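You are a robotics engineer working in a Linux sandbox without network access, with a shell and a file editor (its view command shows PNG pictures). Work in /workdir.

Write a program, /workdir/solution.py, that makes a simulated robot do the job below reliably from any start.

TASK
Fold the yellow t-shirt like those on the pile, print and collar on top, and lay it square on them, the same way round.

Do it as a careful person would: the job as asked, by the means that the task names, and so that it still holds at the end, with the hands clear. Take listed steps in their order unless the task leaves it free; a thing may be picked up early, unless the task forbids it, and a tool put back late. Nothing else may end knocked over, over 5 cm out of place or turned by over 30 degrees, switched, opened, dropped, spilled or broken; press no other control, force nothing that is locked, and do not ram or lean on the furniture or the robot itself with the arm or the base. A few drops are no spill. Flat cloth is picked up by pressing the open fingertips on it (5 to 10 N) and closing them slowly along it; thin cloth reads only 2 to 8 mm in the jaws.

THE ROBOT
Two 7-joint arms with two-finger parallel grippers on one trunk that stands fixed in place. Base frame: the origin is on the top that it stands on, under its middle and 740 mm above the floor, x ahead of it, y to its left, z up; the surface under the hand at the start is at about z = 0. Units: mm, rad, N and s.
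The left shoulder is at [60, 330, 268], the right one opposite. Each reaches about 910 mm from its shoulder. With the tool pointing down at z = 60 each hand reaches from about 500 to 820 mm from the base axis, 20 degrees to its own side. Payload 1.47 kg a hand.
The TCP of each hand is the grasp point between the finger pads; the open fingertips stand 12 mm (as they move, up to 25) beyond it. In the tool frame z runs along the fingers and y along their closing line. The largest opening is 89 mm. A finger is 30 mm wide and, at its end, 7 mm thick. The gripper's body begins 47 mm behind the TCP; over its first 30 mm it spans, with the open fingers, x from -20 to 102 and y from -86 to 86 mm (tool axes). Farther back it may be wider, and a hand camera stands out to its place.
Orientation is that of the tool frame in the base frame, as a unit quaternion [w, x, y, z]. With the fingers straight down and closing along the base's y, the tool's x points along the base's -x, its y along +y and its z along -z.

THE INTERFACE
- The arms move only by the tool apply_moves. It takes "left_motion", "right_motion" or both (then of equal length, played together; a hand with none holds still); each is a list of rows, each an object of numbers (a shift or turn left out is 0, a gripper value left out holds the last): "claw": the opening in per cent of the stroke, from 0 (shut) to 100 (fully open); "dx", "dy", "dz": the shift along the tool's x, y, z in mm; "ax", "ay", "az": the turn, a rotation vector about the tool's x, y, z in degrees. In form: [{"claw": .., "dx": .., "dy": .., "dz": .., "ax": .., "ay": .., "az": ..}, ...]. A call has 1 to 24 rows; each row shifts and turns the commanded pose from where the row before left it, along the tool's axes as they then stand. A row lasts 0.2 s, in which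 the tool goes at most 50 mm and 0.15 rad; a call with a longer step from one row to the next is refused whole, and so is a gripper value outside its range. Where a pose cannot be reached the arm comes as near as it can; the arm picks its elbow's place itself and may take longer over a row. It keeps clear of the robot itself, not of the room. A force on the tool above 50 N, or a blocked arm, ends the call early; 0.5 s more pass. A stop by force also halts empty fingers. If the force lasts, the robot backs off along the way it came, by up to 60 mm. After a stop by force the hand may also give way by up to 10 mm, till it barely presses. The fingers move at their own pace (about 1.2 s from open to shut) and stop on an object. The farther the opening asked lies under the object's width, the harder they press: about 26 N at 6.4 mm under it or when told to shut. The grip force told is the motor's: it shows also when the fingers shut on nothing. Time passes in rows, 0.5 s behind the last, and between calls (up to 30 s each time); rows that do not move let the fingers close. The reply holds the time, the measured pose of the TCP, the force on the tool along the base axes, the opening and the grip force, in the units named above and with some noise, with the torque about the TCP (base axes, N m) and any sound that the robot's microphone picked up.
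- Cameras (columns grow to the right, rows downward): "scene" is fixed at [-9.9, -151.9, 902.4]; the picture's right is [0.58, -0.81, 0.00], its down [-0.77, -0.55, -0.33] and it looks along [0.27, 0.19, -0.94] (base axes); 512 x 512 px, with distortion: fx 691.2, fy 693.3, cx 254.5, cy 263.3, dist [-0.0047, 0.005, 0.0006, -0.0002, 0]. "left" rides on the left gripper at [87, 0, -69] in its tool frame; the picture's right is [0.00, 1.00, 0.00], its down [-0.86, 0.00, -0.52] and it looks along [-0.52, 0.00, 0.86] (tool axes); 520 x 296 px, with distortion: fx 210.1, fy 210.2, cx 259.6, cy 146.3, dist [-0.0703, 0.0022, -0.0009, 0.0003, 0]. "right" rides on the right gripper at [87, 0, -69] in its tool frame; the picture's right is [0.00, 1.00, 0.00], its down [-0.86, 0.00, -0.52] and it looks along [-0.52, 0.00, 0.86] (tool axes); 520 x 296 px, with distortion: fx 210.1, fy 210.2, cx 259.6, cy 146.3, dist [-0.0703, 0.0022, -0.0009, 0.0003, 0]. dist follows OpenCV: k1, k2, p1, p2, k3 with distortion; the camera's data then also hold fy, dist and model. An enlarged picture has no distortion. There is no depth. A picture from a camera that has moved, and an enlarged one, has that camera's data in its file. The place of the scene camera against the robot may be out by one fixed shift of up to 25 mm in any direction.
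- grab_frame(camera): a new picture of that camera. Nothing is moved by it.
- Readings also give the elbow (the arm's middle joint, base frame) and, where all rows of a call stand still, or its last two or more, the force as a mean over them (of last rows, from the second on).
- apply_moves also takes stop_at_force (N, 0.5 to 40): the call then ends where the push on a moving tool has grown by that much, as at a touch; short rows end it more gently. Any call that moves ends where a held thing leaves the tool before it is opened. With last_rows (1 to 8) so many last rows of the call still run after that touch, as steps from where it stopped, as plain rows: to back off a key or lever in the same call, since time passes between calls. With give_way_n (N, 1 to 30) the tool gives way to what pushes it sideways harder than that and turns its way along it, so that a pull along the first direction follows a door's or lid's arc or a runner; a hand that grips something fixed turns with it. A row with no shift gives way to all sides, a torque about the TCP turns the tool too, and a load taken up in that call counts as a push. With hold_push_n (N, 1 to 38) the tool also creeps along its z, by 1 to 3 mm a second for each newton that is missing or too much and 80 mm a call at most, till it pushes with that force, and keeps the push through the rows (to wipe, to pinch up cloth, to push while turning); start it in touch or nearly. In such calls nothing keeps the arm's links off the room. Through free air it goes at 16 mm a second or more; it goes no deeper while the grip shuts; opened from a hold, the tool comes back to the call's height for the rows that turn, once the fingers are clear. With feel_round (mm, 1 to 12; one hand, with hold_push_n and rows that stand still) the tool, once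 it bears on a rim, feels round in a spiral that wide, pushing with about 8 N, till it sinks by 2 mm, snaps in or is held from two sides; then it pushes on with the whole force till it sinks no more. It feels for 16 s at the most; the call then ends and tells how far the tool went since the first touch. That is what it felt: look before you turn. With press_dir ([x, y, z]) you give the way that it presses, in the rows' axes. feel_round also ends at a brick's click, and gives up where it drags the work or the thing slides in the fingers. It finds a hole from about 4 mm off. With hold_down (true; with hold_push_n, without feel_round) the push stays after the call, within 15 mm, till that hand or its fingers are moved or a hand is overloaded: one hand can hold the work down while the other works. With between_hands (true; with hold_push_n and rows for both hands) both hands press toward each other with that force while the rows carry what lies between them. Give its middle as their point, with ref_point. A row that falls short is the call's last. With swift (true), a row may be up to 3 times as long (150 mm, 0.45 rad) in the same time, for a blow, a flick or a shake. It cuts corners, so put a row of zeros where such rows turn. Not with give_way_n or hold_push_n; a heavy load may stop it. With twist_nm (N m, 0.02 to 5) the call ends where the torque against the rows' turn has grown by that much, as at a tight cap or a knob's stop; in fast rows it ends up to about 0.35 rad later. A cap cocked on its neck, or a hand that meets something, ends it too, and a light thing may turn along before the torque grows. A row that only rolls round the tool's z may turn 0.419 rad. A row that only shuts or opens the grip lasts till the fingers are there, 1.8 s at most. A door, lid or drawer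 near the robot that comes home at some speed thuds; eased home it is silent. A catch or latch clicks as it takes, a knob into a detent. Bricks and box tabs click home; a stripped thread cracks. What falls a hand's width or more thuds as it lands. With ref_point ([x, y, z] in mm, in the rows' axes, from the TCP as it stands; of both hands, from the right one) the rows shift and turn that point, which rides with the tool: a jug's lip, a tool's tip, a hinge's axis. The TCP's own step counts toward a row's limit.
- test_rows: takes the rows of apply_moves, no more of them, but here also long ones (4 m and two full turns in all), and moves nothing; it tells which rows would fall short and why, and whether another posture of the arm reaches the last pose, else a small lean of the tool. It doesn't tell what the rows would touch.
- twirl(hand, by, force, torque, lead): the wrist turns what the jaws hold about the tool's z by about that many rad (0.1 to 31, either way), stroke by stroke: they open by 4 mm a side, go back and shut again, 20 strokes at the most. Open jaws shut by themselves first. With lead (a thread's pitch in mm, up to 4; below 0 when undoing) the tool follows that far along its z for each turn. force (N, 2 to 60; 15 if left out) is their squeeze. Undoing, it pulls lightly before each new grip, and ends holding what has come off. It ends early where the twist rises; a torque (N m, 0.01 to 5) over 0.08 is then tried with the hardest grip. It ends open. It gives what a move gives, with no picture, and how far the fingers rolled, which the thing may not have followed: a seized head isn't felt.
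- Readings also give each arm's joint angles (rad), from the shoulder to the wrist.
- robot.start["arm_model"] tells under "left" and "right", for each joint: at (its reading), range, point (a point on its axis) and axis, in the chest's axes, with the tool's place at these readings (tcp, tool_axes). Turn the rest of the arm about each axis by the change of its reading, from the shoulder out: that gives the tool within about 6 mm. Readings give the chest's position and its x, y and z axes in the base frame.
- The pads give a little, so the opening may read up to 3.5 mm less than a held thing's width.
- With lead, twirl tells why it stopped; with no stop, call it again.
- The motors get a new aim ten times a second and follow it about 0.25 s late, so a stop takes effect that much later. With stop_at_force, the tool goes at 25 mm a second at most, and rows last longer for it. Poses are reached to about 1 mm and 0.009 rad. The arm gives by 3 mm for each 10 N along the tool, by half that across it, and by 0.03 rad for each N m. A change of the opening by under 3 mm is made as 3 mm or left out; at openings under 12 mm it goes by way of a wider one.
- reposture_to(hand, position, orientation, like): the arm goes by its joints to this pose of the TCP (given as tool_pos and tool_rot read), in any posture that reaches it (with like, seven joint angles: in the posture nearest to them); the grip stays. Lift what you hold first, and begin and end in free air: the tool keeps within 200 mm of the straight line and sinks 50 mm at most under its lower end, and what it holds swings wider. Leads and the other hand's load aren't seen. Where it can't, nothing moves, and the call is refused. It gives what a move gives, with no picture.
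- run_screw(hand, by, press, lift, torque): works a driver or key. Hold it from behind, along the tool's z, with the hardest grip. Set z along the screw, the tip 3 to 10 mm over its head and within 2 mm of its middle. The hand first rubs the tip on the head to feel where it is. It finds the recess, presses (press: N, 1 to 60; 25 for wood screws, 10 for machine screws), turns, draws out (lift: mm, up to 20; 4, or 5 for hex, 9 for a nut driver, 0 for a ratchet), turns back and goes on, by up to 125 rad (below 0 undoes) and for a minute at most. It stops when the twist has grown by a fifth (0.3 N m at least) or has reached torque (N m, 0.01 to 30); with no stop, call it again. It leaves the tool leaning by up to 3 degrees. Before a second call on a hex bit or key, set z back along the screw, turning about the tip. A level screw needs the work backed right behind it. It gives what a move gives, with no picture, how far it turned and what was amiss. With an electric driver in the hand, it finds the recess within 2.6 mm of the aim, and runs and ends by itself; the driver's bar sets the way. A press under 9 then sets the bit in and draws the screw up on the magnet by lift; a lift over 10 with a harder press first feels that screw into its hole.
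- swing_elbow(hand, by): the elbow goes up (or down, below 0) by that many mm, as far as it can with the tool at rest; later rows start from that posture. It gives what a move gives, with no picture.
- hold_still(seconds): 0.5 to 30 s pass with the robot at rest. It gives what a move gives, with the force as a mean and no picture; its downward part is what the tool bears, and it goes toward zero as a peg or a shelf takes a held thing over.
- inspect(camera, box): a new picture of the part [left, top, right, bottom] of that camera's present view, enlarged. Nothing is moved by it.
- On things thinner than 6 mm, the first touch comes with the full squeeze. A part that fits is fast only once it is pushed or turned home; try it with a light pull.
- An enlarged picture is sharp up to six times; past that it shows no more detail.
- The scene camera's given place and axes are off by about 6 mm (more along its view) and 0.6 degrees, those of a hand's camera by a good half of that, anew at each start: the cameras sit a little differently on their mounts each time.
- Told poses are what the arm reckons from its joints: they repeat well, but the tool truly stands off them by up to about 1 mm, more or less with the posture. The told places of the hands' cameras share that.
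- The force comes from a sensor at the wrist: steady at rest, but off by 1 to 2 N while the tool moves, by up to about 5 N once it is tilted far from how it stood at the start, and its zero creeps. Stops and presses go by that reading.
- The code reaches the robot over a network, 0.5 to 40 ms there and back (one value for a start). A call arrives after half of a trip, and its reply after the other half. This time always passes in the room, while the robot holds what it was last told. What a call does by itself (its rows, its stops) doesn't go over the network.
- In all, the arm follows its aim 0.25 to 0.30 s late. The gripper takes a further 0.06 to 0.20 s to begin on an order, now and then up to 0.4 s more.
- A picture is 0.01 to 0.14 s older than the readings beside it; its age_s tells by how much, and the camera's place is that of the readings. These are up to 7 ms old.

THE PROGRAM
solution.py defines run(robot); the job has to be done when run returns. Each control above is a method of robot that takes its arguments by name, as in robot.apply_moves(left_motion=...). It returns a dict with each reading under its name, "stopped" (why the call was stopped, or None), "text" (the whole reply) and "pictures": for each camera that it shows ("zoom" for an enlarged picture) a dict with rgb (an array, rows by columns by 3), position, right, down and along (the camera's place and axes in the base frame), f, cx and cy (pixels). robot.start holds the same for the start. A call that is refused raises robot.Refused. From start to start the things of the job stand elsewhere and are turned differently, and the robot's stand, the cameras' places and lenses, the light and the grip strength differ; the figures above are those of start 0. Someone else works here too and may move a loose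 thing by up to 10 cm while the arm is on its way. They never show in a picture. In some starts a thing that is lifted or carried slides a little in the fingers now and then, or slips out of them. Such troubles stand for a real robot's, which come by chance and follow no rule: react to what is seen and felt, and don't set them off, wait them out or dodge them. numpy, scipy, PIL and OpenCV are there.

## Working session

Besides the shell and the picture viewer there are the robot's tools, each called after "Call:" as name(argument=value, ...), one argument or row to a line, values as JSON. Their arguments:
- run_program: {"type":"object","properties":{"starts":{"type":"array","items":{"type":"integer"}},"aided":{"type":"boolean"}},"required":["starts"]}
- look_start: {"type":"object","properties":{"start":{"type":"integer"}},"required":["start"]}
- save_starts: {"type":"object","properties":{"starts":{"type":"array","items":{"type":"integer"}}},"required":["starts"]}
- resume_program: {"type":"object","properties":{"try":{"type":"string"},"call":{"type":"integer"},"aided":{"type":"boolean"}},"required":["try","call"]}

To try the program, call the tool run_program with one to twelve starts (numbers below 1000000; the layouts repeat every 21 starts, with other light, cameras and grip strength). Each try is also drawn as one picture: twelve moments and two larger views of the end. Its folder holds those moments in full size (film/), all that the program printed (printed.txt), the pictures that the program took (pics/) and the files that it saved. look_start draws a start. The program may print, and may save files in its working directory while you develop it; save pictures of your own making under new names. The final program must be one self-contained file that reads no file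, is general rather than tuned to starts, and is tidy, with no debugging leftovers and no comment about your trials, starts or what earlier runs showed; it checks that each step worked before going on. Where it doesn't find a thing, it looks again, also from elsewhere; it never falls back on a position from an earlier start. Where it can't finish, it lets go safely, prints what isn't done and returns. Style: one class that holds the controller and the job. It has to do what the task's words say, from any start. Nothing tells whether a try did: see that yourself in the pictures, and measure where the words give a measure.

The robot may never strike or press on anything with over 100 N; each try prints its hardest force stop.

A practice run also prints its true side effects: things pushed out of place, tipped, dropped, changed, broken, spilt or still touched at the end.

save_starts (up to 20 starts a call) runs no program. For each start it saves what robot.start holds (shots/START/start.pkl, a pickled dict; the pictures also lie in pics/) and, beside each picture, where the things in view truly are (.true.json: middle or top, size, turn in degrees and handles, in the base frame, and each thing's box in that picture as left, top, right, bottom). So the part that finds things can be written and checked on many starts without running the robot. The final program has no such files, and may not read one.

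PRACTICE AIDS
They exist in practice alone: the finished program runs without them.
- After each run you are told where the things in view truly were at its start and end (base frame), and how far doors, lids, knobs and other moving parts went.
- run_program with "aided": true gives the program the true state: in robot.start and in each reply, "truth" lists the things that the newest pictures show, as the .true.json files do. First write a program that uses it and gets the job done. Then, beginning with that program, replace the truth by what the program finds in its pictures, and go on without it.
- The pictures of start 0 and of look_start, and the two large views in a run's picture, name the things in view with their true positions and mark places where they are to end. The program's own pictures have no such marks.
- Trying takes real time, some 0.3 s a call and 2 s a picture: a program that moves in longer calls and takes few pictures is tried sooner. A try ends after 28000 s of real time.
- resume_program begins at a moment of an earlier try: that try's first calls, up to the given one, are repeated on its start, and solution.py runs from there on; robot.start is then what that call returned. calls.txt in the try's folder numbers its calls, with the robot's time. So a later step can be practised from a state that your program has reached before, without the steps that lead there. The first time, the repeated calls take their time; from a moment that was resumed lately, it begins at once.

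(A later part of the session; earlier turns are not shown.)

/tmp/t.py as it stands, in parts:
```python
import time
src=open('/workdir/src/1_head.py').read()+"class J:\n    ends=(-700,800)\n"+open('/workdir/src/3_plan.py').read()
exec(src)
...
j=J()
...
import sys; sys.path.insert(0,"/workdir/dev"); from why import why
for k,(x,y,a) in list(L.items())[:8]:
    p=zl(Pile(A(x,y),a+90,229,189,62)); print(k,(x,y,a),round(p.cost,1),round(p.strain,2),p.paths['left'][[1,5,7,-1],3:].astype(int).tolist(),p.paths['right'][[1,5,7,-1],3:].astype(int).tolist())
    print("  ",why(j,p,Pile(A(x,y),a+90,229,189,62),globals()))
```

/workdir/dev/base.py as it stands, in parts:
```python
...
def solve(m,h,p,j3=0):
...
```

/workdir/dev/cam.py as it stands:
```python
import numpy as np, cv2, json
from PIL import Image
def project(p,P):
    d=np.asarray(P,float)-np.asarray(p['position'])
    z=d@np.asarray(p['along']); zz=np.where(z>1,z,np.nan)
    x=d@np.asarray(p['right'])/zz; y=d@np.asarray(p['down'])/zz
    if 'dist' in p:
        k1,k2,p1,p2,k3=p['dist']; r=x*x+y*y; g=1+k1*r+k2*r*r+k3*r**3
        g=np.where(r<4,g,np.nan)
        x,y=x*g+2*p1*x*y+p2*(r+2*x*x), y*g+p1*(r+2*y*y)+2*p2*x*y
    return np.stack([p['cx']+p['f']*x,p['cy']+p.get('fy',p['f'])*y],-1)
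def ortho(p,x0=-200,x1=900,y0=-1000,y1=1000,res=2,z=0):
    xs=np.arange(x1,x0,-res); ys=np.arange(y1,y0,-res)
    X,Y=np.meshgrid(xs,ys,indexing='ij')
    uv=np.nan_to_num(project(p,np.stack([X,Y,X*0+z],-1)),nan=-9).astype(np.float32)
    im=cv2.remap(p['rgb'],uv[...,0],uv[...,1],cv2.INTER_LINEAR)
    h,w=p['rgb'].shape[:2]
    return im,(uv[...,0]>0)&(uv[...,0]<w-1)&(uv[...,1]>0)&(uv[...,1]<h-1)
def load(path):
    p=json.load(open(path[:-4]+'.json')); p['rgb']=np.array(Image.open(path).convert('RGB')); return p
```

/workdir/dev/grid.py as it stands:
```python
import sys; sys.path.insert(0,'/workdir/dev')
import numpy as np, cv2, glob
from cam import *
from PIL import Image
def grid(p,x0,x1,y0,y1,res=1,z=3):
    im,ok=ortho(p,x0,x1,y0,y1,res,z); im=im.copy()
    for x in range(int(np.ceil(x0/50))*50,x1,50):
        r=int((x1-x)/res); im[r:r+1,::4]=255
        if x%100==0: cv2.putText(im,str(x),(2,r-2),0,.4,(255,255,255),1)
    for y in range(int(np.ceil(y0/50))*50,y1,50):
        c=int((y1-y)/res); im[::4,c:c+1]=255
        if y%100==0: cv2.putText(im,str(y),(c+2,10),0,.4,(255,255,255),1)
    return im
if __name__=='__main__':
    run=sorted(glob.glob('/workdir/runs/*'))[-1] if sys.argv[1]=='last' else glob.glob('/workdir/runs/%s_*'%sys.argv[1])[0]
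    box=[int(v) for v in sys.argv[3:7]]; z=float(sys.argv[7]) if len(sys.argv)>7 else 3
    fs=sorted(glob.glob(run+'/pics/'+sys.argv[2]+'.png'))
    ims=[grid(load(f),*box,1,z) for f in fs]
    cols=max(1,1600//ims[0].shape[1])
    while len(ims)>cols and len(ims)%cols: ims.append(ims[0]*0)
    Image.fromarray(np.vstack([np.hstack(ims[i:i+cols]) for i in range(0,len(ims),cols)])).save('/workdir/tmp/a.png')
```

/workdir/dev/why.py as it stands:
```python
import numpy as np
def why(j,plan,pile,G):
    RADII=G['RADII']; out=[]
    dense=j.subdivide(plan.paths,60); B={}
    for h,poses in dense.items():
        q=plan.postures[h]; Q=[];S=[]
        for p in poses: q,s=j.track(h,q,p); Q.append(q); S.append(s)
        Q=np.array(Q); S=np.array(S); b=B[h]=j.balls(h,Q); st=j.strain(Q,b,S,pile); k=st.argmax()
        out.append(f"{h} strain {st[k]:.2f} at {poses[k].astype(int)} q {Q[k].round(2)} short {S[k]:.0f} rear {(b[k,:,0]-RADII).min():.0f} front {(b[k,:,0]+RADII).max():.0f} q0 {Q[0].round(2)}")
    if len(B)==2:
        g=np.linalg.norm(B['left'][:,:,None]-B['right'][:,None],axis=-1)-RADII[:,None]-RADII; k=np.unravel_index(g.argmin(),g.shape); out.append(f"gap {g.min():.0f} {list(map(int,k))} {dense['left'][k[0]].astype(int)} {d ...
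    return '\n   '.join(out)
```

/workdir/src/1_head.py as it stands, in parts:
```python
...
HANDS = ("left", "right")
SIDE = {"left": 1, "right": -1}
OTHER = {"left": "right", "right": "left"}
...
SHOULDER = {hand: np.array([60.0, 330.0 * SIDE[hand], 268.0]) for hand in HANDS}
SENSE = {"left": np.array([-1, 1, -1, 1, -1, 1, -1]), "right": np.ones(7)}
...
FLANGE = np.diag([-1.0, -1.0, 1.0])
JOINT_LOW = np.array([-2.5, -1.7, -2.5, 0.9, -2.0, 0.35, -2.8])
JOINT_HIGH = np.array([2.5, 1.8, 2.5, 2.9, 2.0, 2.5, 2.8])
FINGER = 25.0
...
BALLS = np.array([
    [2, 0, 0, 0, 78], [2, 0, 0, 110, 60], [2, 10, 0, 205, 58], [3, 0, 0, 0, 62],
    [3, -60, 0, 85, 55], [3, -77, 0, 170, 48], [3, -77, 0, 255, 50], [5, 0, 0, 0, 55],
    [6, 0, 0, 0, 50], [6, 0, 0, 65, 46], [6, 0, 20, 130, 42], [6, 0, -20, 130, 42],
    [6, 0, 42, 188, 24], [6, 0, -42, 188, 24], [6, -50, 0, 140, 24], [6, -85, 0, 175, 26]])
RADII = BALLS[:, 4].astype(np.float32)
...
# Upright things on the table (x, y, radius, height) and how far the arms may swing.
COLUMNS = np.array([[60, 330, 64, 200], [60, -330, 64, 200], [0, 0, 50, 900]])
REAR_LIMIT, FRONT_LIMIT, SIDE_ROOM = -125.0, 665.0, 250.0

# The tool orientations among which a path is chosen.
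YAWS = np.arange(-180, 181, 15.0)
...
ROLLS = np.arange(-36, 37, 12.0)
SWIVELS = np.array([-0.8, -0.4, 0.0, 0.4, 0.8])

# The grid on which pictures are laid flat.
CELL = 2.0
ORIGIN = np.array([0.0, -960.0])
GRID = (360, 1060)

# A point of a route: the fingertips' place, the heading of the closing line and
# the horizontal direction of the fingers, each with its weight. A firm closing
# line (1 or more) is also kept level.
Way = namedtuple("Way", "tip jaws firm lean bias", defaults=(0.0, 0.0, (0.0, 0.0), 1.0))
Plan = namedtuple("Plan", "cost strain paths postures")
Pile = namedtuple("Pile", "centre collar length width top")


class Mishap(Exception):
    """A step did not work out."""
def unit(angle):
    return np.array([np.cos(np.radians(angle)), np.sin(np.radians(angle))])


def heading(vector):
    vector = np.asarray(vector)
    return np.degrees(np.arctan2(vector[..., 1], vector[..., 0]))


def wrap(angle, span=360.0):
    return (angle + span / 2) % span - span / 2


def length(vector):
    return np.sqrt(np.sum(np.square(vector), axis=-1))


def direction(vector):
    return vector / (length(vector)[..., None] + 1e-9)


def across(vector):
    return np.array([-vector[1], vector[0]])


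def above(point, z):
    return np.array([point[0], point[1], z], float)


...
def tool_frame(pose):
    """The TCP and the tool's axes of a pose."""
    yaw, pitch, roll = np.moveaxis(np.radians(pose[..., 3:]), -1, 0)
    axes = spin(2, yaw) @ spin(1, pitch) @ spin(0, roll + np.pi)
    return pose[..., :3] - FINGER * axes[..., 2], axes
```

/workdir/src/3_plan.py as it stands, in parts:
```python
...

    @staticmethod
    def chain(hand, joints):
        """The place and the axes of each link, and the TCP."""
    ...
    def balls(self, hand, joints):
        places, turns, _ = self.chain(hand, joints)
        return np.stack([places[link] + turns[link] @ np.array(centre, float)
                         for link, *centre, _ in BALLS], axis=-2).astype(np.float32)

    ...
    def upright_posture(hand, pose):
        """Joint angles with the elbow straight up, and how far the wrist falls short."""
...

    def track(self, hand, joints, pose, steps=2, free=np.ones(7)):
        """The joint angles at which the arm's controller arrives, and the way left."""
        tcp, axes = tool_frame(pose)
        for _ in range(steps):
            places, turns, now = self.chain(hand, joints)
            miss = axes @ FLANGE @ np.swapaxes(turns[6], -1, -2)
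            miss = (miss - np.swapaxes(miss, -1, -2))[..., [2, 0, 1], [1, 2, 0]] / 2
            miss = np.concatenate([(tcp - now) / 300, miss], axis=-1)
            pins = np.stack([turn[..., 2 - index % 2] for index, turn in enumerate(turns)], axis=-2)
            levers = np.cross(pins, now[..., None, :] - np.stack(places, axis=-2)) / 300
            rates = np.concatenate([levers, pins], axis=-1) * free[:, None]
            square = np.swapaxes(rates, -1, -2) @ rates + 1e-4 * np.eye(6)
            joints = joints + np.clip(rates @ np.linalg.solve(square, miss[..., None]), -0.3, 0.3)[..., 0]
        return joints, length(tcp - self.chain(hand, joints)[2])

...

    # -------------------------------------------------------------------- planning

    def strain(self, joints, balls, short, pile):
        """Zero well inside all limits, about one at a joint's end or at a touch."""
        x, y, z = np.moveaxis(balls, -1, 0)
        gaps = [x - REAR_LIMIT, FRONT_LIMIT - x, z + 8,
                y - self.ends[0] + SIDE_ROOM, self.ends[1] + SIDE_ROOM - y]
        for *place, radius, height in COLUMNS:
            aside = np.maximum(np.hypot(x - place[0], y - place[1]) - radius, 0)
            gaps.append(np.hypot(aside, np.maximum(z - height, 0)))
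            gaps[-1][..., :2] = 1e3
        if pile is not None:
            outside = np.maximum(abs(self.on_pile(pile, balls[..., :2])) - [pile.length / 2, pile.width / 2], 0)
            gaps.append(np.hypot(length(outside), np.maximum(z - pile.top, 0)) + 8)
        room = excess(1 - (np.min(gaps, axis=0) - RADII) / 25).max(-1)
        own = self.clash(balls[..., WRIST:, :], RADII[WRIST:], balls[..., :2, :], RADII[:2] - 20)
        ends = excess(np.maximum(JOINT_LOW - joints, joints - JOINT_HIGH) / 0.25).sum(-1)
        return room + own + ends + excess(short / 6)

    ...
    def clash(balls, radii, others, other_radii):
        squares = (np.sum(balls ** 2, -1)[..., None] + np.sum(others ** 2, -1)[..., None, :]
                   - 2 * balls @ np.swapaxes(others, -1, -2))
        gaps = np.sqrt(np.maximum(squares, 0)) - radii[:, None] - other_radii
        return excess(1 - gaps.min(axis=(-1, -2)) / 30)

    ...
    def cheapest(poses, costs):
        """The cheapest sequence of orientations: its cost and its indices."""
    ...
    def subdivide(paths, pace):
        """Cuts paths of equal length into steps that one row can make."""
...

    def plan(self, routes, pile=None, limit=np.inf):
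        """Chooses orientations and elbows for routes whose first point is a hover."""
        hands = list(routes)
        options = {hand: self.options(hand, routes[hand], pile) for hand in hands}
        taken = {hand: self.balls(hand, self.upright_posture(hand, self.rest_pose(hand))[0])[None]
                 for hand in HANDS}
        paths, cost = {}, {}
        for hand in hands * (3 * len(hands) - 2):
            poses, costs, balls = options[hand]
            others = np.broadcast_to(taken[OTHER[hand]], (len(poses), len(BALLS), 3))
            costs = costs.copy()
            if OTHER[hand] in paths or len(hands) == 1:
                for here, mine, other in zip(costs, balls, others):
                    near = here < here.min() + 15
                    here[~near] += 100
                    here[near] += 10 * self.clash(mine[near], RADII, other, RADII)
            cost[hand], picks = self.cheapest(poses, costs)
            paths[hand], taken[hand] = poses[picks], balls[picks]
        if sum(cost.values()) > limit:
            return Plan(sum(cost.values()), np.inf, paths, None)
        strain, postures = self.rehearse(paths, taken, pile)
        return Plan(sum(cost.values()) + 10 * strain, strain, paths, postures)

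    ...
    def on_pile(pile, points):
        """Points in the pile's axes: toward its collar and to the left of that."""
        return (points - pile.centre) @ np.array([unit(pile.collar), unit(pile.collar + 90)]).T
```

```bash
cd /workdir; python3 - <<'E'
s=open('src/3_plan.py').read()
a=s.index("    def track(");b=s.index("    # -------------------------------------------------------------------- planning")
s=s[:a]+'''    def track(self, hand, joints, poses):
        """The joint angles through which the arm's own controller follows poses."""
        states = []
        for tcp, axes in zip(*tool_frame(poses)):
            for _ in range(2):
                places, turns, now = self.chain(hand, joints)
                miss = axes @ FLANGE @ turns[6].T
                miss = np.r_[(tcp - now) / 300, (miss - miss.T)[[2, 0, 1], [1, 2, 0]] / 2]
                pins = np.array([turn[:, 2 - index % 2] for index, turn in enumerate(turns)])
                rates = np.hstack([np.cross(pins, now - places) / 300, pins])
                step = rates @ np.linalg.solve(rates.T @ rates + 1e-4 * np.eye(6), miss)
                joints = joints + np.clip(step, -0.3, 0.3)
            states.append(joints)
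        return np.array(states)

'''+s[b:]
a=s.index("        if sum(cost.values()) > limit:");b=s.index("    @staticmethod\n    def rest_pose")
s=s[:a]+'''        strain = 0.0
        for hand, poses in self.subdivide(paths, 50).items():
            joints, short = self.upright_posture(hand, poses)
            taken[hand] = self.balls(hand, joints)
            strain += self.strain(joints, taken[hand], short, pile).max()
        strain += self.clash(taken["left"], RADII, taken["right"], RADII).max()
        return Plan(sum(cost.values()) + 10 * strain, strain, paths)

'''+s[b:]
s=s.replace('pile=None, limit=np.inf','pile').replace('"""Chooses orientations and elbows for routes whose first point is a hover."""','"""Chooses the orientations along routes of equal length; an arm without one rests."""')
open('src/3_plan.py','w').write(s)
s=open('src/1_head.py').read()
s=s.replace('SWIVELS = np.array([-0.8, -0.4, 0.0, 0.4, 0.8])\n','').replace('"cost strain paths postures"','"cost strain paths"')
open('src/1_head.py','w').write(s)
s=open('dev/why.py').read()
s=s.replace('''        q=plan.postures[h]; Q=[];S=[]
        for p in poses: q,s=j.track(h,q,p); Q.append(q); S.append(s)
        Q=np.array(Q); S=np.array(S); b''','''        Q,S=j.upright_posture(h,poses); b''').replace(" q0 {Q[0].round(2)}","")
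open('dev/why.py','w').write(s)
E
sed -i 's/list(L.items())\[:8\]/L.items()/; s/^    print("  ",why/    if p.strain>.5: print("  ",why/' /tmp/t.py; python3 /tmp/t.py
```

```text
0 (265, -425, -96) 8.5 0.0 [[0, 0, 0], [-80, -36, 12], [-126, -36, -24], [-95, -12, 0]] [[0, 12, 0], [-80, 0, 0], [-96, 12, 0], [-96, 0, -24]]
3 (318, 348, 111) 10.6 0.2 [[0, 0, 0], [-68, 0, -12], [-69, 0, 0], [-69, -24, -12]] [[0, 12, 0], [-54, 12, 24], [-69, 12, 24], [-68, 0, 12]]
4 (351, 310, 89) 7.5 0.06 [[0, 0, 0], [-76, 0, 0], [-91, 0, 0], [-91, -24, 0]] [[0, 12, 0], [-91, 24, 0], [-91, 12, 12], [-76, 0, 12]]
5 (326, 253, 120) 21.2 0.6 [[0, 0, 0], [-60, 0, -12], [-59, 0, 0], [-60, 36, 24]] [[0, 24, 0], [-44, 12, 12], [-59, 12, 12], [-59, 24, 0]]
   left strain 0.58 at [271 140   0   0   0   0] q [-0.73 -0.13 -0.    2.91 -0.    0.36 -0.73] short 0 rear -18 front 382
   right strain 0.01 at [291 142  92 -59  24   0] q [1.   0.23 0.   2.17 0.65 0.65 1.54] short 1 rear -18 front 397
   gap 27 [18, 15, 12] [261 269 487 -52   6  -6] [369 161 487 -37  12  18]
7 (326, 321, 91) 16.1 0.92 [[0, 0, 0], [-89, 0, -12], [-89, 0, 0], [-89, -24, 0]] [[0, 12, 0], [-89, 24, 0], [-88, 12, 12], [-74, 0, 12]]
   left strain 0.92 at [269 208 431 -42   0  -7] q [-0.38 -0.63 -0.    1.92 -0.13  1.9   0.33] short 0 rear -124 front 367
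   right strain 0.00 at [242 240  92 -74   0  12] q [ 1.32  0.47  0.    1.78 -0.25  0.81  2.78] short 0 rear -18 front 289
   gap 33 [11, 15, 13] [270 131 370 -26   0  -3] [417 103 370 -26  15   3]
11 (364, 349, 76) 16.3 0.96 [[0, 0, 0], [-89, 0, 0], [-104, 0, 0], [-104, -12, 12]] [[0, 12, 0], [-74, 24, 24], [-104, 12, 0], [-89, 0, 0]]
   left strain 0.95 at [286 223 431 -32   0  -7] q [-0.29 -0.62 -0.    1.92 -0.13  1.88  0.24] short 0 rear -124 front 391
   right strain 0.01 at [ 480  238  262 -104   12    0] q [0.9  0.73 0.   0.88 0.09 1.34 2.71] short 0 rear -18 front 541
   gap 29 [14, 15, 12] [286 223 431 -32   0  -7] [406 145 431 -38  12  15]
12 (287, -416, -79) 18.9 1.17 [[0, 0, 0], [-64, -36, 0], [-64, 0, -36], [-78, -12, -24]] [[0, 12, 0], [-79, 0, 0], [-79, 0, 0], [-79, 0, -24]]
   left strain 0.01 at [ 355 -322   92  -78  -12  -24] q [-0.99  1.02 -0.    0.88 -0.49  1.26  0.59] short 0 rear -18 front 504
   right strain 1.14 at [ 207 -511  250  -79    0   -4] q [-0.81 -0.83 -0.    2.57 -0.07  1.45  0.58] short 0 rear -127 front 281
   gap 25 [32, 13, 0] [ 134 -365  262  -64    0  -36] [ 164 -520  262  -79    0    0]
14 (296, 491, 98) 64.3 5.39 [[0, 0, 0], [-82, 0, 0], [-82, 0, 0], [-82, 0, 0]] [[0, 12, 0], [-67, 36, 36], [-82, 36, 24], [-82, 12, 0]]
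   left strain 5.37 at [258 258 431 -25   0  -7] q [-0.17 -0.74 -0.    1.98 -0.13  1.93  0.23] short 0 rear -158 front 367
   right strain 0.02 at [445 432 262 -82  36  24] q [ 1.11  0.91  0.    0.86 -0.05  0.63  2.71] short 0 rear -18 front 481
   gap 37 [40, 0, 11] [200 557  92 -82   0   0] [222 400  92 -82  12   0]
15 (290, 512, 81) 98.0 8.47 [[0, 0, 0], [81, 0, 0], [81, 0, 0], [81, 0, -12]] [[0, 12, 0], [96, -48, -24], [81, -36, -12], [81, -24, 12]]
   left strain 1.49 at [261 285 438  82   0   8] q [-0.2  -0.63 -0.    1.88 -0.01  2.03 -1.64] short 0 rear -131 front 349
   right strain 1.77 at [405 142 384  43   0  -8] q [ 1.01  0.66  0.    0.57 -0.15  1.94  0.2 ] short 0 rear -18 front 484
   gap -38 [17, 8, 8] [263 244 416  68   0   6] [391 180 416  60  -7 -12]
16 (268, 455, 80) 45.8 3.48 [[0, 0, 0], [80, 0, 0], [79, 0, 0], [80, 12, -24]] [[0, 12, 0], [110, -36, -24], [80, -24, 0], [80, -12, 24]]
   left strain 1.28 at [253 273 442  73   0   8] q [-0.28 -0.63 -0.    1.87  0.    2.06 -1.57] short 0 rear -128 front 341
   right strain 0.16 at [403 128 379  41   0  -3] q [ 0.96  0.52  0.    0.8  -0.06  1.85  0.22] short 0 rear -18 front 491
   gap -13 [16, 8, 8] [257 230 417  60   0   6] [385 165 417  60  -7  -6]
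17 (277, 402, 97) 17.7 0.94 [[0, 0, 0], [-68, 0, 0], [-83, 0, 0], [-83, -24, 0]] [[0, 12, 0], [-68, 24, 24], [-83, 24, 12], [-68, 12, 0]]
   left strain 0.86 at [252 231 431 -25   7  -7] q [-0.32 -0.62 -0.    1.9  -0.12  2.01  0.08] short 0 rear -123 front 371
   right strain 0.00 at [202 313  92 -68  12   0] q [1.32 0.62 0.   1.56 0.17 0.81 2.39] short 0 rear -18 front 274
   gap 21 [14, 15, 12] [252 231 431 -25   7  -7] [386 165 431 -25  12  15]
18 (328, 388, 73) 29.0 2.06 [[0, 0, 0], [-92, 0, 0], [-107, 0, 0], [-92, -12, 12]] [[0, 12, 0], [-92, 36, 0], [-92, 12, 12], [-92, 24, 0]]
   left strain 2.04 at [276 219 420 -29   0  -6] q [-0.33 -0.67 -0.    1.99 -0.12  1.85  0.15] short 0 rear -136 front 381
   right strain 0.01 at [257 327 142 -92  12   0] q [1.26 0.63 0.   1.39 0.07 0.92 2.83] short 0 rear -18 front 322
   gap 36 [11, 15, 11] [273 135 366 -11   0  -2] [416 107 366 -26  14   2]
19 (274, 281, 82) 28.7 1.53 [[30, -24, 0], [-82, 0, -12], [-98, 0, 0], [-98, -36, 0]] [[0, 0, 0], [-83, 12, 12], [-98, 12, 0], [-83, 0, 0]]
   left strain 1.33 at [275 360 187 -98 -24   0] q [ 0.53 -0.69  0.    2.69 -0.33  1.43  2.34] short 0 rear -129 front 345
   right strain 0.00 at [292 198 232 -98  12   0] q [1.13 0.18 0.   1.8  0.07 0.97 2.81] short 0 rear -18 front 356
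   gap 17 [23, 15, 12] [251 302 488 -60   8  -4] [313 170 488 -60  12  12]
191 (290, 340, 82) 24.0 1.63 [[0, 0, 0], [-83, 0, -12], [-98, 0, 0], [-98, -24, 0]] [[0, 12, 0], [-83, 24, 12], [-98, 12, 0], [-83, 12, 0]]
   left strain 1.62 at [261 218 431 -45   0  -7] q [-0.35 -0.66 -0.    1.94 -0.13  1.92  0.4 ] short 0 rear -132 front 356
   right strain 0.00 at [338 253 362 -98  12   0] q [1.1  0.5  0.   0.97 0.07 1.48 2.81] short 0 rear -18 front 402
   gap 32 [38, 0, 11] [216 430  92 -98 -24   0] [194 273  92 -83  12   0]
2 (221, 534, 91) 57.0 4.04 [[0, 0, 0], [91, 0, 0], [91, 0, 0], [91, 0, -12]] [[0, 12, 0], [-59, 48, 24], [-74, 36, 24], [-89, 36, -36]]
   left strain 4.03 at [237 272 429  70   7   7] q [-0.15 -0.7  -0.    1.95 -0.11  2.05 -1.42] short 0 rear -150 front 332
   right strain 0.01 at [137 453  92 -89  36 -36] q [1.27 1.12 0.   0.88 0.97 1.03 2.13] short 1 rear -18 front 350
   gap 30 [42, 0, 11] [169 612 142  91   0 -12] [ 172  454  142 -104   24  -24]
21 (360, 450, 90) 34.8 2.6 [[0, 0, 0], [-90, 0, 0], [-90, 0, 0], [-90, -12, 12]] [[0, 12, 0], [-75, 36, 24], [-90, 36, 12], [-75, 12, 12]]
   left strain 2.54 at [279 230 420 -25   0  -6] q [-0.29 -0.68 -0.    1.99 -0.12  1.85  0.12] short 0 rear -140 front 387
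   right strain 0.06 at [415 150 402 -19  17  10] q [0.77 0.5  0.   0.84 0.36 1.75 1.22] short 0 rear -18 front 538
   gap 40 [13, 15, 12] [277 200 402 -20   0  -5] [415 150 402 -19  17  10]
22 (360, 520, 90) 64.7 5.05 [[0, 0, 0], [-90, 0, 0], [-89, 0, 0], [-90, 0, 12]] [[0, 12, 0], [-60, 48, 36], [-90, 48, 24], [-75, 24, 12]]
   left strain 3.39 at [279 249 420 -25   0  -6] q [-0.21 -0.69 -0.    2.   -0.12  1.86  0.2 ] short 0 rear -146 front 387
   right strain 1.65 at [415 166 402 -19  22  10] q [0.74 0.67 0.   0.58 0.46 1.87 1.27] short 0 rear -18 front 545
   gap 45 [9, 15, 11] [271  80 330   0   0   0] [429  79 330   0  12   0]
1 (267, -300, -104) 11.0 0.07 [[15, 12, 0], [-89, -24, 0], [-104, -12, 0], [-104, 0, -12]] [[0, 24, 0], [-88, 12, -12], [-88, 48, -24], [-104, 12, -24]]
8 (330, -300, -62) 5.5 0.05 [[0, 0, 0], [-47, -24, 0], [-47, 0, -12], [-61, 0, -24]] [[0, 12, 0], [-62, 0, 0], [-61, 24, 0], [-61, 12, -24]]
6 (386, 325, 61) 12.7 0.34 [[0, 0, 0], [-104, 0, 0], [-118, 0, 0], [-119, 0, 12]] [[-14, 24, 0], [-89, 24, 12], [-104, 12, 0], [-104, 12, -12]]
```

```bash
cd /workdir; cat > /tmp/v.py <<'E'
import sys; sys.path.insert(0,'/workdir/dev')
from grid import *
ims=[]
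for k in (4,10,13,15,19,2,14,20):
    p=load(f'/workdir/shots/{k}/pics/000_scene.png'); ims.append(cv2.resize(grid(p,-350,300,-500,300,1,0),None,fx=.5,fy=.5)); cv2.putText(ims[-1],str(k),(5,300),0,.8,(255,255,0),2)
Image.fromarray(np.vstack([np.hstack(ims[i:i+4]) for i in range(0,8,4)])).save('/workdir/tmp/a.png')
E
python3 /tmp/v.py
```

```text
(no output)
```

View /workdir/tmp/a.png

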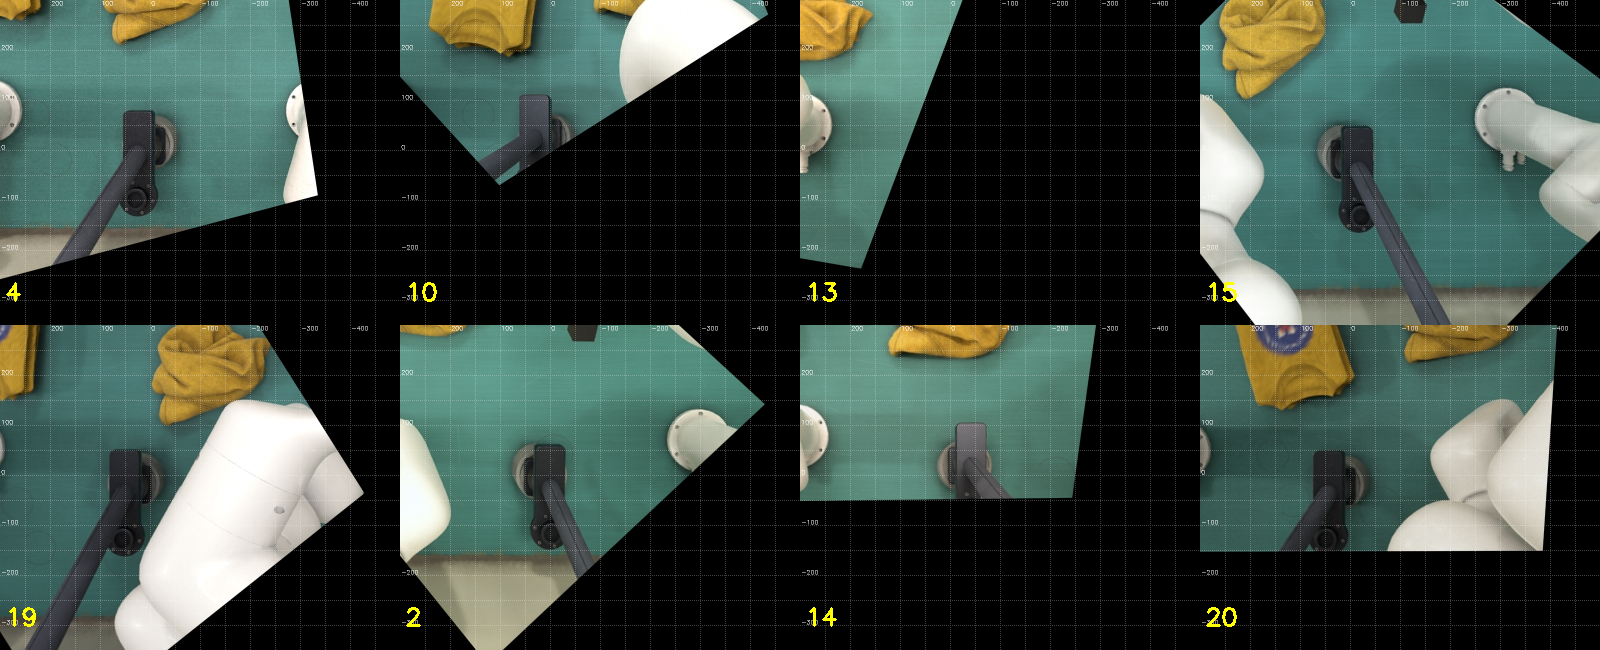

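```bash
cd /workdir; python3 - <<'E'
s=open('src/1_head.py').read()
s=s.replace('''COLUMNS = np.array([[60, 330, 64, 200], [60, -330, 64, 200], [0, 0, 50, 900]])
REAR_LIMIT, FRONT_LIMIT, SIDE_ROOM = -125.0, 665.0, 250.0
''','''COLUMNS = np.array([[60, 330, 64, 200], [60, -330, 64, 200], [5, 0, 52, 260], [-25, 0, 22, 900]])
REAR_LIMIT, FRONT_LIMIT, SIDE_ROOM, TABLE_DEPTH = -150.0, 665.0, 250.0, 730.0
''')
s=s.replace('''# The grid on which''','''# A plan is run only if its strain stays under this.
BEARABLE = 0.6

# The grid on which''')
s=s.replace('''GRID = (360, 1060)
''','''GRID = (360, 1060)

# The shirt: its length, the width of its body, and the cloth that a fold's bend takes up.
SHIRT_LENGTH, SHIRT_WIDTH = 425.0, 318.0
SIDE_BEND, MIDDLE_BEND = 28.0, 30.0
''')
s=s.replace('''Pile = namedtuple("Pile", "centre collar length width top")
''','''Pile = namedtuple("Pile", "centre collar length width top")
Cloth = namedtuple("Cloth", "points outline print_area")
Lie = namedtuple("Lie", "origin axis")
''')
s+='''def local(lie, points):
    """Points as seen from the middle of the hem: toward the collar, and to the left of that."""
    return (points - lie.origin) @ np.array([lie.axis, across(lie.axis)]).T


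def placed(lie, along, aside):
    return lie.origin + along * lie.axis + aside * across(lie.axis)


def pile_lie(pile):
    return Lie(pile.centre, unit(pile.collar))


def pile_corners(pile, margin=0.0):
    return np.array([placed(pile_lie(pile), a * (pile.length / 2 + margin), b * (pile.width / 2 + margin))
                     for a, b in ((1, 1), (1, -1), (-1, -1), (-1, 1))])


def pile_distance(pile, points):
    """How far points lie outside the pile's outline."""
    return length(np.maximum(abs(local(pile_lie(pile), points)) - [pile.length / 2, pile.width / 2], 0))


'''
open('src/1_head.py','w').write(s)
s=open('src/3_plan.py').read()
s=s.replace("x - REAR_LIMIT,","x - min(REAR_LIMIT, self.far - TABLE_DEPTH),")
s=s.replace('''            outside = np.maximum(abs(self.on_pile(pile, balls[..., :2])) - [pile.length / 2, pile.width / 2], 0)
            gaps.append(np.hypot(length(outside), np.maximum(z - pile.top, 0)) + 8)
''','''            gaps.append(np.hypot(pile_distance(pile, balls[..., :2]), np.maximum(z - pile.top, 0)) + 8)
''')
s=s[:s.index("    def plan(")]+'''    def plan(self, stages, pile):
        """Chooses the orientations for stages, each a list of points {hand: Way}.

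        An arm that has no part in them is taken to rest.
        """
        points, cuts = [], []
        for stage in stages:
            for point in stage:
                last = points[-1] if points else point
                count = int(max(length(point[hand].tip - last[hand].tip) for hand in point) / 125) + 1
                points += [{hand: way._replace(tip=last[hand].tip + (way.tip - last[hand].tip) * step / count,
                                               firm=min(way.firm, last[hand].firm))
                            for hand, way in point.items()} for step in range(1, count)] + [point]
            cuts.append(len(points))
        hands = list(points[0])
        options = {hand: self.options(hand, [point[hand] for point in points], pile) for hand in hands}
        taken = {hand: self.balls(hand, self.upright_posture(hand, self.rest_pose(hand))[0])[None]
                 for hand in HANDS}
        paths, cost = {}, {}
        for hand in hands * len(hands):
            poses, costs, balls = options[hand]
            costs = costs.copy()
            if OTHER[hand] in paths or len(hands) == 1:
                others = np.broadcast_to(taken[OTHER[hand]], (len(poses), len(BALLS), 3))
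                for here, mine, other in zip(costs, balls, others):
                    likely = here < here.min() + 15
                    here[~likely] += 100
                    here[likely] += 10 * self.clash(mine[likely], RADII, other, RADII)
            cost[hand], picks = self.cheapest(poses, costs)
            paths[hand], taken[hand] = poses[picks], balls[picks]
        strain = 0.0
        for hand, poses in self.subdivide(paths, 50).items():
            joints, short = self.upright_posture(hand, poses)
            taken[hand] = self.balls(hand, joints)
            strain = np.maximum(strain, self.strain(joints, taken[hand], short, pile))
        strain = np.maximum(strain, self.clash(taken["left"], RADII, taken["right"], RADII)).max()
        parts = [{hand: path[start:end] for hand, path in paths.items()} for start, end in zip([0] + cuts, cuts)]
        return Plan(sum(cost.values()) + 10 * strain, strain, parts)

    def best_plan(self, choices, pile):
        """The first easy plan among the choices, else the cheapest bearable one."""
        plans = []
        for stages in choices:
            plans.append(self.plan(stages, pile))
            if plans[-1].strain < 0.2 and plans[-1].cost < 10:
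                break
        plans = [plan for plan in plans if plan.strain < BEARABLE]
        if not plans:
            raise Mishap("the arms cannot reach")
        return min(plans, key=lambda plan: plan.cost).paths

    @staticmethod
    def rest_pose(hand):
        return np.array([400.0, 440.0 * SIDE[hand], 260.0, 0.0, 0.0, 0.0])

    @staticmethod
    def pair(centre, z, line, span, jaws=(90, 90), firm=0.1, lean=(0.0, 0.0), bias=1.0):
        """Both hands on a level line, which heads from the right one to the left one."""
        return {hand: Way(above(centre + SIDE[hand] * span / 2 * unit(line), z), line + turn, firm, lean, bias)
                for hand, turn in zip(HANDS, jaws)}

    @staticmethod
    def approach(spots, z=0.0):
        """The two points of a pinch: a hover and the spots {hand: (place, closing line)}."""
        middle = np.mean([place for place, _ in spots.values()], axis=0)
        hover = {hand: Way(above(place + direction(place - middle) * max(125 - length(place - middle), 0), z + 110),
                           jaws, 0.3) for hand, (place, jaws) in spots.items()}
        return [hover, {hand: Way(above(place, z), jaws, 1.0) for hand, (place, jaws) in spots.items()}]

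'''
open('src/3_plan.py','w').write(s)
E
cat > src/2_init.py <<'E'
class ShirtFolder:
    """The controller of both arms, and the job."""

    def __init__(self, robot):
        self.robot = robot
        self.now = robot.hold_still(seconds=0.5)
        self.aim = {hand: self.measured(hand) for hand in HANDS}
        self.cells = ORIGIN + CELL * np.moveaxis(np.indices(GRID), 0, -1)
        self.far, self.ends = 600.0, (-400.0, 600.0)
        self.pile = None
        self.home = None
        self.spot = np.array([330.0, 0.0])
        self.holding = set()

E
cat > src/4_move.py <<'E'
    # ---------------------------------------------------------------------- moving

    def measured(self, hand, yaw_near=0.0):
        w, *vector = self.now[hand + "_tool_rot"]
        turn = Rotation.from_quat([*vector, w])
        yaw, pitch, roll = turn.as_euler("ZYX", degrees=True)
        tip = np.array(self.now[hand + "_tool_pos"]) + turn.apply([0, 0, FINGER])
        return np.array([*tip, yaw_near + wrap(yaw - yaw_near), pitch, wrap(roll - 180)])

    def joints(self, hand):
        return np.array(self.now[hand + "_joint angles"]) * SENSE[hand]

    def command(self, name, **arguments):
        try:
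            self.now = getattr(self.robot, name)(**arguments)
        except self.robot.Refused as refusal:
            raise Mishap(f"{name} was refused: {refusal}") from refusal

    def play(self, paths, **options):
        """One call of rows, from each path's first pose to its last."""
        motions = {}
        for hand, poses in paths.items():
            tcp, axes = tool_frame(poses)
            back = np.swapaxes(axes[:-1], -1, -2)
            shifts = (back @ np.diff(tcp, axis=0)[..., None])[..., 0]
            turns = Rotation.from_matrix(back @ axes[1:]).as_rotvec(degrees=True)
            motions[hand + "_motion"] = [dict(zip(("dx", "dy", "dz", "ax", "ay", "az"), row))
                                         for row in np.hstack([shifts, turns]).tolist()]
        self.command("apply_moves", **motions, **options)
        missed = False
        for hand, poses in paths.items():
            reached = self.measured(hand, poses[-1, 3])
            off = length(reached[:3] - poses[-1, :3]) > 8
            self.aim[hand] = reached if off or self.now["stopped"] else poses[-1]
            missed |= off
        if (self.now["stopped"] or missed) and "stop_at_force" not in options:
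            raise Mishap(self.now["stopped"] or "a hand fell short")

    def easy_rows(self, paths):
        """How many of the poses the arms can follow before an elbow drifts too far, and whose."""
        joints = {hand: self.track(hand, self.joints(hand), paths[hand]) if hand in paths
                  else self.joints(hand)[None] for hand in HANDS}
        balls = {hand: self.balls(hand, joints[hand]) for hand in HANDS}
        count, bent = len(next(iter(paths.values()))), None
        for hand, poses in paths.items():
            def trouble(state, short):
                mine = self.balls(hand, state)
                return self.strain(state, mine, short, None) + self.clash(mine, RADII, balls[OTHER[hand]], RADII)

            upright, short = self.upright_posture(hand, poses)
            worse = trouble(joints[hand], short) > trouble(upright, short) + 0.3
            worse |= abs(joints[hand][:, 2]) > 1.2
            if worse[:count].any():
                count, bent = int(worse.argmax()), hand
        return count, bent

    def glide(self, paths, pace=45.0, **options):
        """Moves the hands together through poses, raising an elbow again where it has drifted."""
        for hand, path in paths.items():
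            self.aim[hand] = self.aim[hand] + [0, 0, 0, 360 * round((path[0][3] - self.aim[hand][3]) / 360), 0, 0]
        paths = self.subdivide({hand: np.vstack([self.aim[hand], path]) for hand, path in paths.items()}, pace)
        done, raised = 0, set()
        while done < len(next(iter(paths.values()))) - 1:
            count, bent = self.easy_rows({hand: path[done + 1:done + 25] for hand, path in paths.items()})
            if bent in raised:
                count = max(count, 1)
            if count:
                self.play({hand: path[done:done + count + 1] for hand, path in paths.items()}, **options)
                if self.now["stopped"]:
                    return
                done, raised = done + count, set()
            if bent:
                self.command("swing_elbow", hand=bent, by=300.0)
                raised.add(bent)

    def set_claws(self, hands, claw):
        hands = [hand for hand in hands if abs(self.now[hand + "_opening"] - 0.889 * claw) > 4]
        if hands:
            self.command("apply_moves", **{hand + "_motion": [{"claw": float(claw)}] for hand in hands})

    def travel(self, hand, pose):
        """Takes an empty hand to a pose, with the elbow straight up."""
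        if length(self.aim[hand][:3] - pose[:3]) < 2 and length(wrap(self.aim[hand][3:] - pose[3:])) < 2:
            return
        goal = self.upright_posture(hand, pose)[0]
        rest = self.rest_pose(hand)
        way = self.balls(hand, np.linspace(self.joints(hand), goal, 12))
        strain = self.strain((JOINT_LOW + JOINT_HIGH) / 2, way, 0, self.pile)
        if strain.max() > max(strain[0], strain[-1]) + 0.3 and not np.allclose(pose, rest):
            self.travel(hand, rest)
        tcp, axes = tool_frame(pose)
        *vector, w = Rotation.from_matrix(axes).as_quat().tolist()
        self.command("reposture_to", hand=hand, position=tcp.tolist(), orientation=[w, *vector],
                     like=(goal * SENSE[hand]).tolist())
        self.aim[hand] = self.measured(hand, pose[3])
        if self.now["stopped"]:
            raise Mishap(self.now["stopped"])

    def rest(self, hands=HANDS):
        for hand in sorted(hands, key=lambda hand: -SIDE[hand] * self.aim[hand][1]):
            self.travel(hand, self.rest_pose(hand))

    def hover(self, paths, claw):
        """Takes the hands to the first poses of their paths; a hand without one rests."""
        order = sorted(paths, key=lambda hand: length(self.aim[hand][:3] - self.rest_pose(hand)[:3]) < 10)
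        self.rest([OTHER[order[0]]])
        for hand in order:
            self.travel(hand, paths[hand][0])
        self.set_claws(paths, claw)

    def pinch(self, paths, claw=45):
        """Presses the open fingertips on the cloth at the paths' ends and shuts them."""
        self.hover(paths, claw)
        self.glide({hand: path[-1] + np.outer([45, 9 + 15 * abs(np.sin(np.radians(path[-1, 4])))], np.eye(6)[2])
                    for hand, path in paths.items()})
        rows = [{"claw": float(claw)}] * 2 + [{"claw": 0.0}]
        self.command("apply_moves", **{hand + "_motion": rows for hand in paths}, hold_push_n=7.0)
        for hand in paths:
            self.aim[hand] = self.measured(hand, self.aim[hand][3])
        self.holding = set(paths)
        if any(self.now[hand + "_opening"] < 0.8 for hand in paths):
            self.release()
            raise Mishap("the fingers missed the cloth")

    def release(self, away=(0.0, 0.0), claw=40):
        """Opens the fingers and draws them up and off the cloth."""
        hands, self.holding = sorted(self.holding), set()
        self.command("apply_moves", **{hand + "_motion": [{"claw": float(claw)}] * 3 for hand in hands})
        self.glide({hand: self.aim[hand] + np.array([[*away, 35, 0, 0, 0], [*away, 100, 0, 0, 0]]) for hand in hands})

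    def recover(self):
        """Sets down whatever the hands still hold, over the free part of the table."""
        if not self.holding:
            return
        tips = np.array([self.aim[hand][:3] for hand in self.holding])
        try:
            if tips[:, 2].min() > 120:
                shift = np.r_[self.work_centre() - tips[:, :2].mean(0), 0, 0, 0, 0]
                drop = np.eye(6)[2] * (tips[:, 2].min() - 60)
                self.glide({hand: self.aim[hand] + np.array([shift, shift - drop]) for hand in self.holding})
        except Mishap:
            pass
        self.release()

E
cat > src/5_see.py <<'E'
    # ---------------------------------------------------------------------- seeing

    @staticmethod
    def project(picture, points):
        offset = points - np.array(picture["position"])
        depth = np.maximum(offset @ picture["along"], 1.0)
        x, y = offset @ picture["right"] / depth, offset @ picture["down"] / depth
        if "dist" in picture:
            square = np.minimum(x * x + y * y, 3.0)
            gain = 1 + picture["dist"][0] * square + picture["dist"][1] * square ** 2
            x, y = x * gain, y * gain
        return np.stack([picture["cx"] + picture["f"] * x, picture["cy"] + picture.get("fy", picture["f"]) * y], -1)

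    def colours(self, picture, z):
        """Masks on the table's grid, for things at height z: yellow cloth, blue print, table."""
        pixels = self.project(picture, np.dstack([self.cells, np.full(GRID, z)])).astype(np.float32)
        flat = cv2.remap(cv2.GaussianBlur(picture["rgb"], (0, 0), 0.8), pixels, None, cv2.INTER_LINEAR)
        red, green, blue = np.moveaxis(flat.astype(np.float32), -1, 0)
        yellow = (green > 1.7 * blue) & (red > 0.95 * green) & (red < 1.7 * green) & (red > 40)
        printed = (blue > 1.25 * green) & (red > 0.72 * green) & (blue > 45)
        table = (green > 1.22 * red) & (blue > 1.1 * red) & (blue < 1.35 * green) & (green > 35)
        x, y = np.moveaxis(self.cells, -1, 0)
        inside = (x < self.far + 20) & (y > self.ends[0] - 20) & (y < self.ends[1] + 20)
        return yellow & inside, ndimage.binary_opening(printed & inside), table

    @staticmethod
    def blobs(mask, least):
        """The connected parts of a mask with at least that area, the largest first."""
        labels, _ = ndimage.label(mask)
        areas = np.bincount(labels.ravel())[1:] * CELL ** 2
        return [labels == index + 1 for index in np.argsort(-areas) if areas[index] >= least]

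    @staticmethod
    def solid(yellow, printed):
        mask = ndimage.binary_closing(yellow | printed, iterations=2)
        return ndimage.binary_opening(ndimage.binary_fill_holes(mask), iterations=1)

    def snap(self, hand):
        return self.robot.inspect(camera=hand, box=[90, 0, 430, 296])["pictures"]["zoom"]

    def look(self, centre, height=590.0):
        """Brings a hand's camera over a place. Returns the hand and its picture."""
        choices = []
        for hand in HANDS:
            poses = np.array([[0, 0, 0, yaw, pitch, 0] for yaw in YAWS[::2] for pitch in (-24, -12)], float)
            poses[:, :3] = above(centre, height) - tool_frame(poses)[1] @ [87, 0, -69 - FINGER]
            joints, short = self.upright_posture(hand, poses)
            balls = self.balls(hand, joints)
            other = self.balls(OTHER[hand], self.upright_posture(OTHER[hand], self.rest_pose(OTHER[hand]))[0])
            costs = 10 * (self.strain(joints, balls, short, self.pile) + self.clash(balls, RADII, other, RADII))
            costs += abs(poses[:, 3]) / 100 + (poses[:, 4] + 24) / 12 - SIDE[hand] * centre[1] / 2000
            choices.append((costs.min(), hand, poses[costs.argmin()]))
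        _, hand, pose = min(choices, key=lambda choice: choice[0])
        self.hover({hand: [pose]}, 100)
        return hand, self.snap(hand)

    def survey(self):
        """Measures the table with both cameras. Returns where prints and yellow things lie."""
        for hand in sorted(HANDS, key=lambda hand: -SIDE[hand] * self.aim[hand][1]):
            self.travel(hand, np.array([450.0, 220.0 * SIDE[hand], 460.0, 0.0, -20.0, 0.0]))
        self.set_claws(HANDS, 0)
        pictures = [self.robot.grab_frame(camera=hand)["pictures"][hand] for hand in HANDS]
        table = np.logical_or(*[self.colours(picture, 0.0)[2] for picture in pictures])
        table = self.cells[self.blobs(ndimage.binary_opening(table, iterations=3), 0)[0]]
        self.ends = tuple(np.percentile(table[:, 1], [0.1, 99.9]))
        self.far = np.median([table[abs(table[:, 1] - y) < 20, 0].max() for y in np.arange(-300, 301, 50)])
        prints, things = [], []
        for picture in pictures:
            yellow, printed, _ = self.colours(picture, 45.0)
            prints += [self.cells[blob] for blob in self.blobs(ndimage.binary_closing(printed, iterations=4), 1200)]
            things += [self.cells[blob] for blob in self.blobs(self.solid(yellow, printed), 9000)]
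        return [[points.mean(0) for points in sorted(found, key=len, reverse=True)] for found in (prints, things)]

    def print_centre(self, picture, z, near):
        """The middle of the print that lies nearest to a place."""
        printed = ndimage.binary_closing(self.colours(picture, z)[1], iterations=3)
        centres = [self.cells[blob].mean(0) for blob in self.blobs(ndimage.binary_fill_holes(printed), 4000)]
        return min(centres, key=lambda centre: length(centre - near), default=None)

    def fit_pile(self, picture, top, near):
        """The folded shirt whose print lies nearest to a place, or None."""
        mark = self.print_centre(picture, top, near)
        if mark is None:
            return None
        mask = self.solid(*self.colours(picture, top)[:2]) & (length(self.cells - mark) < 230)
        cores = [self.cells[blob] for blob in self.blobs(ndimage.binary_opening(mask, iterations=8), 20000)]
        if not cores:
            return None
        core = min(cores, key=lambda points: length(points - mark).min())
        centre, size, angle = cv2.minAreaRect(core.astype(np.float32))
        collar = max(angle + np.arange(0, 360, 90), key=lambda turn: unit(turn) @ (centre - mark))
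        lie = Lie(np.array(centre), unit(collar))
        points = local(lie, self.cells[mask])
        points = points[(abs(points) < abs(local(lie, core)).max(0) + 14).all(1)]
        low, high = np.percentile(points, [0.1, 99.9], axis=0)
        if len(points) * CELL ** 2 < 0.82 * np.prod(high - low) or not 150 < min(size) < max(size) < 290:
            return None
        return Pile(placed(lie, *(low + high) / 2), wrap(collar), *(high - low + CELL), top)

    def measure_pile(self, near, top=None):
        """Looks at the pile from straight above; without a top, also from aside for its height."""
        for _ in range(3):
            hand, picture = self.look(near, 450.0)
            if top is None:
                self.glide({hand: [self.aim[hand] + [40, -110 * SIDE[hand], 0, 0, 0, 0]]})
                top = self.triangulate(picture, self.snap(hand), near)
            pile = self.fit_pile(picture, top, near) if top is not None else None
            if pile is None or length(pile.centre - near) < 70:
                return pile
            near = pile.centre
        return pile

    def triangulate(self, first, second, near):
        """The height of a print that two pictures show."""
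        z = 50.0
        marks = [self.print_centre(picture, z, near) for picture in (first, second)]
        if marks[0] is None or marks[1] is None:
            return None
        slopes = [(np.array(picture["position"][:2]) - mark) / (picture["position"][2] - z)
                  for picture, mark in zip((first, second), marks)]
        apart = slopes[0] - slopes[1]
        z += (marks[1] - marks[0]) @ apart / (apart @ apart)
        return z if 5 < z < 200 else None

    def find_pile(self):
        """Finds the pile and the shirt anywhere on the table."""
        for _ in range(2):
            prints, things = self.survey()
            for near in prints[:3] + things[:3]:
                pile = self.measure_pile(near)
                if pile is not None:
                    self.pile = pile
                    self.spot = next((thing for thing in things if pile_distance(pile, thing) > 60), self.spot)
                    return
        raise Mishap("the pile is not in sight")

    def check_pile(self):
        pile = self.measure_pile(self.pile.centre, self.pile.top)
        if pile is None:
            self.find_pile()
        else:
            self.pile = pile

    def cloth_in(self, picture):
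        """The loose shirt in a picture, or None."""
        yellow, printed, _ = self.colours(picture, 5.0)
        eye = np.array(picture["position"])
        corners = pile_corners(self.pile, 12)
        corners = np.vstack([corners, eye[:2] + (corners - eye[:2]) * (eye[2] - 5) / (eye[2] - self.pile.top)])
        hidden = np.zeros(GRID, np.uint8)
        cv2.fillConvexPoly(hidden, cv2.convexHull(((corners - ORIGIN) / CELL)[:, ::-1].astype(np.int32)), 1)
        found = self.blobs(self.solid(yellow, printed) & (hidden == 0), 12000)
        if not found:
            return None
        contours, _ = cv2.findContours(found[0].astype(np.uint8), cv2.RETR_EXTERNAL, cv2.CHAIN_APPROX_NONE)
        outline = ORIGIN + CELL * max(contours, key=len)[:, 0, ::-1]
        return Cloth(self.cells[found[0]], outline, np.sum(printed & found[0]) * CELL ** 2)

    def see_shirt(self):
        """Looks at the shirt from above, searching for it if need be."""
        for attempt in range(4):
            over = np.clip(self.spot + [60, 0], [380, -520], [450, 520])
            cloth = self.cloth_in(self.look(over)[1])
            if cloth is None:
                self.find_pile()
                continue
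            self.spot = (cloth.outline.min(0) + cloth.outline.max(0)) / 2
            if abs(self.spot[1] - over[1]) < 130 or attempt == 3:
                return cloth
        raise Mishap("the shirt is not in sight")

    # ---------------------------------------------------------------------- shapes

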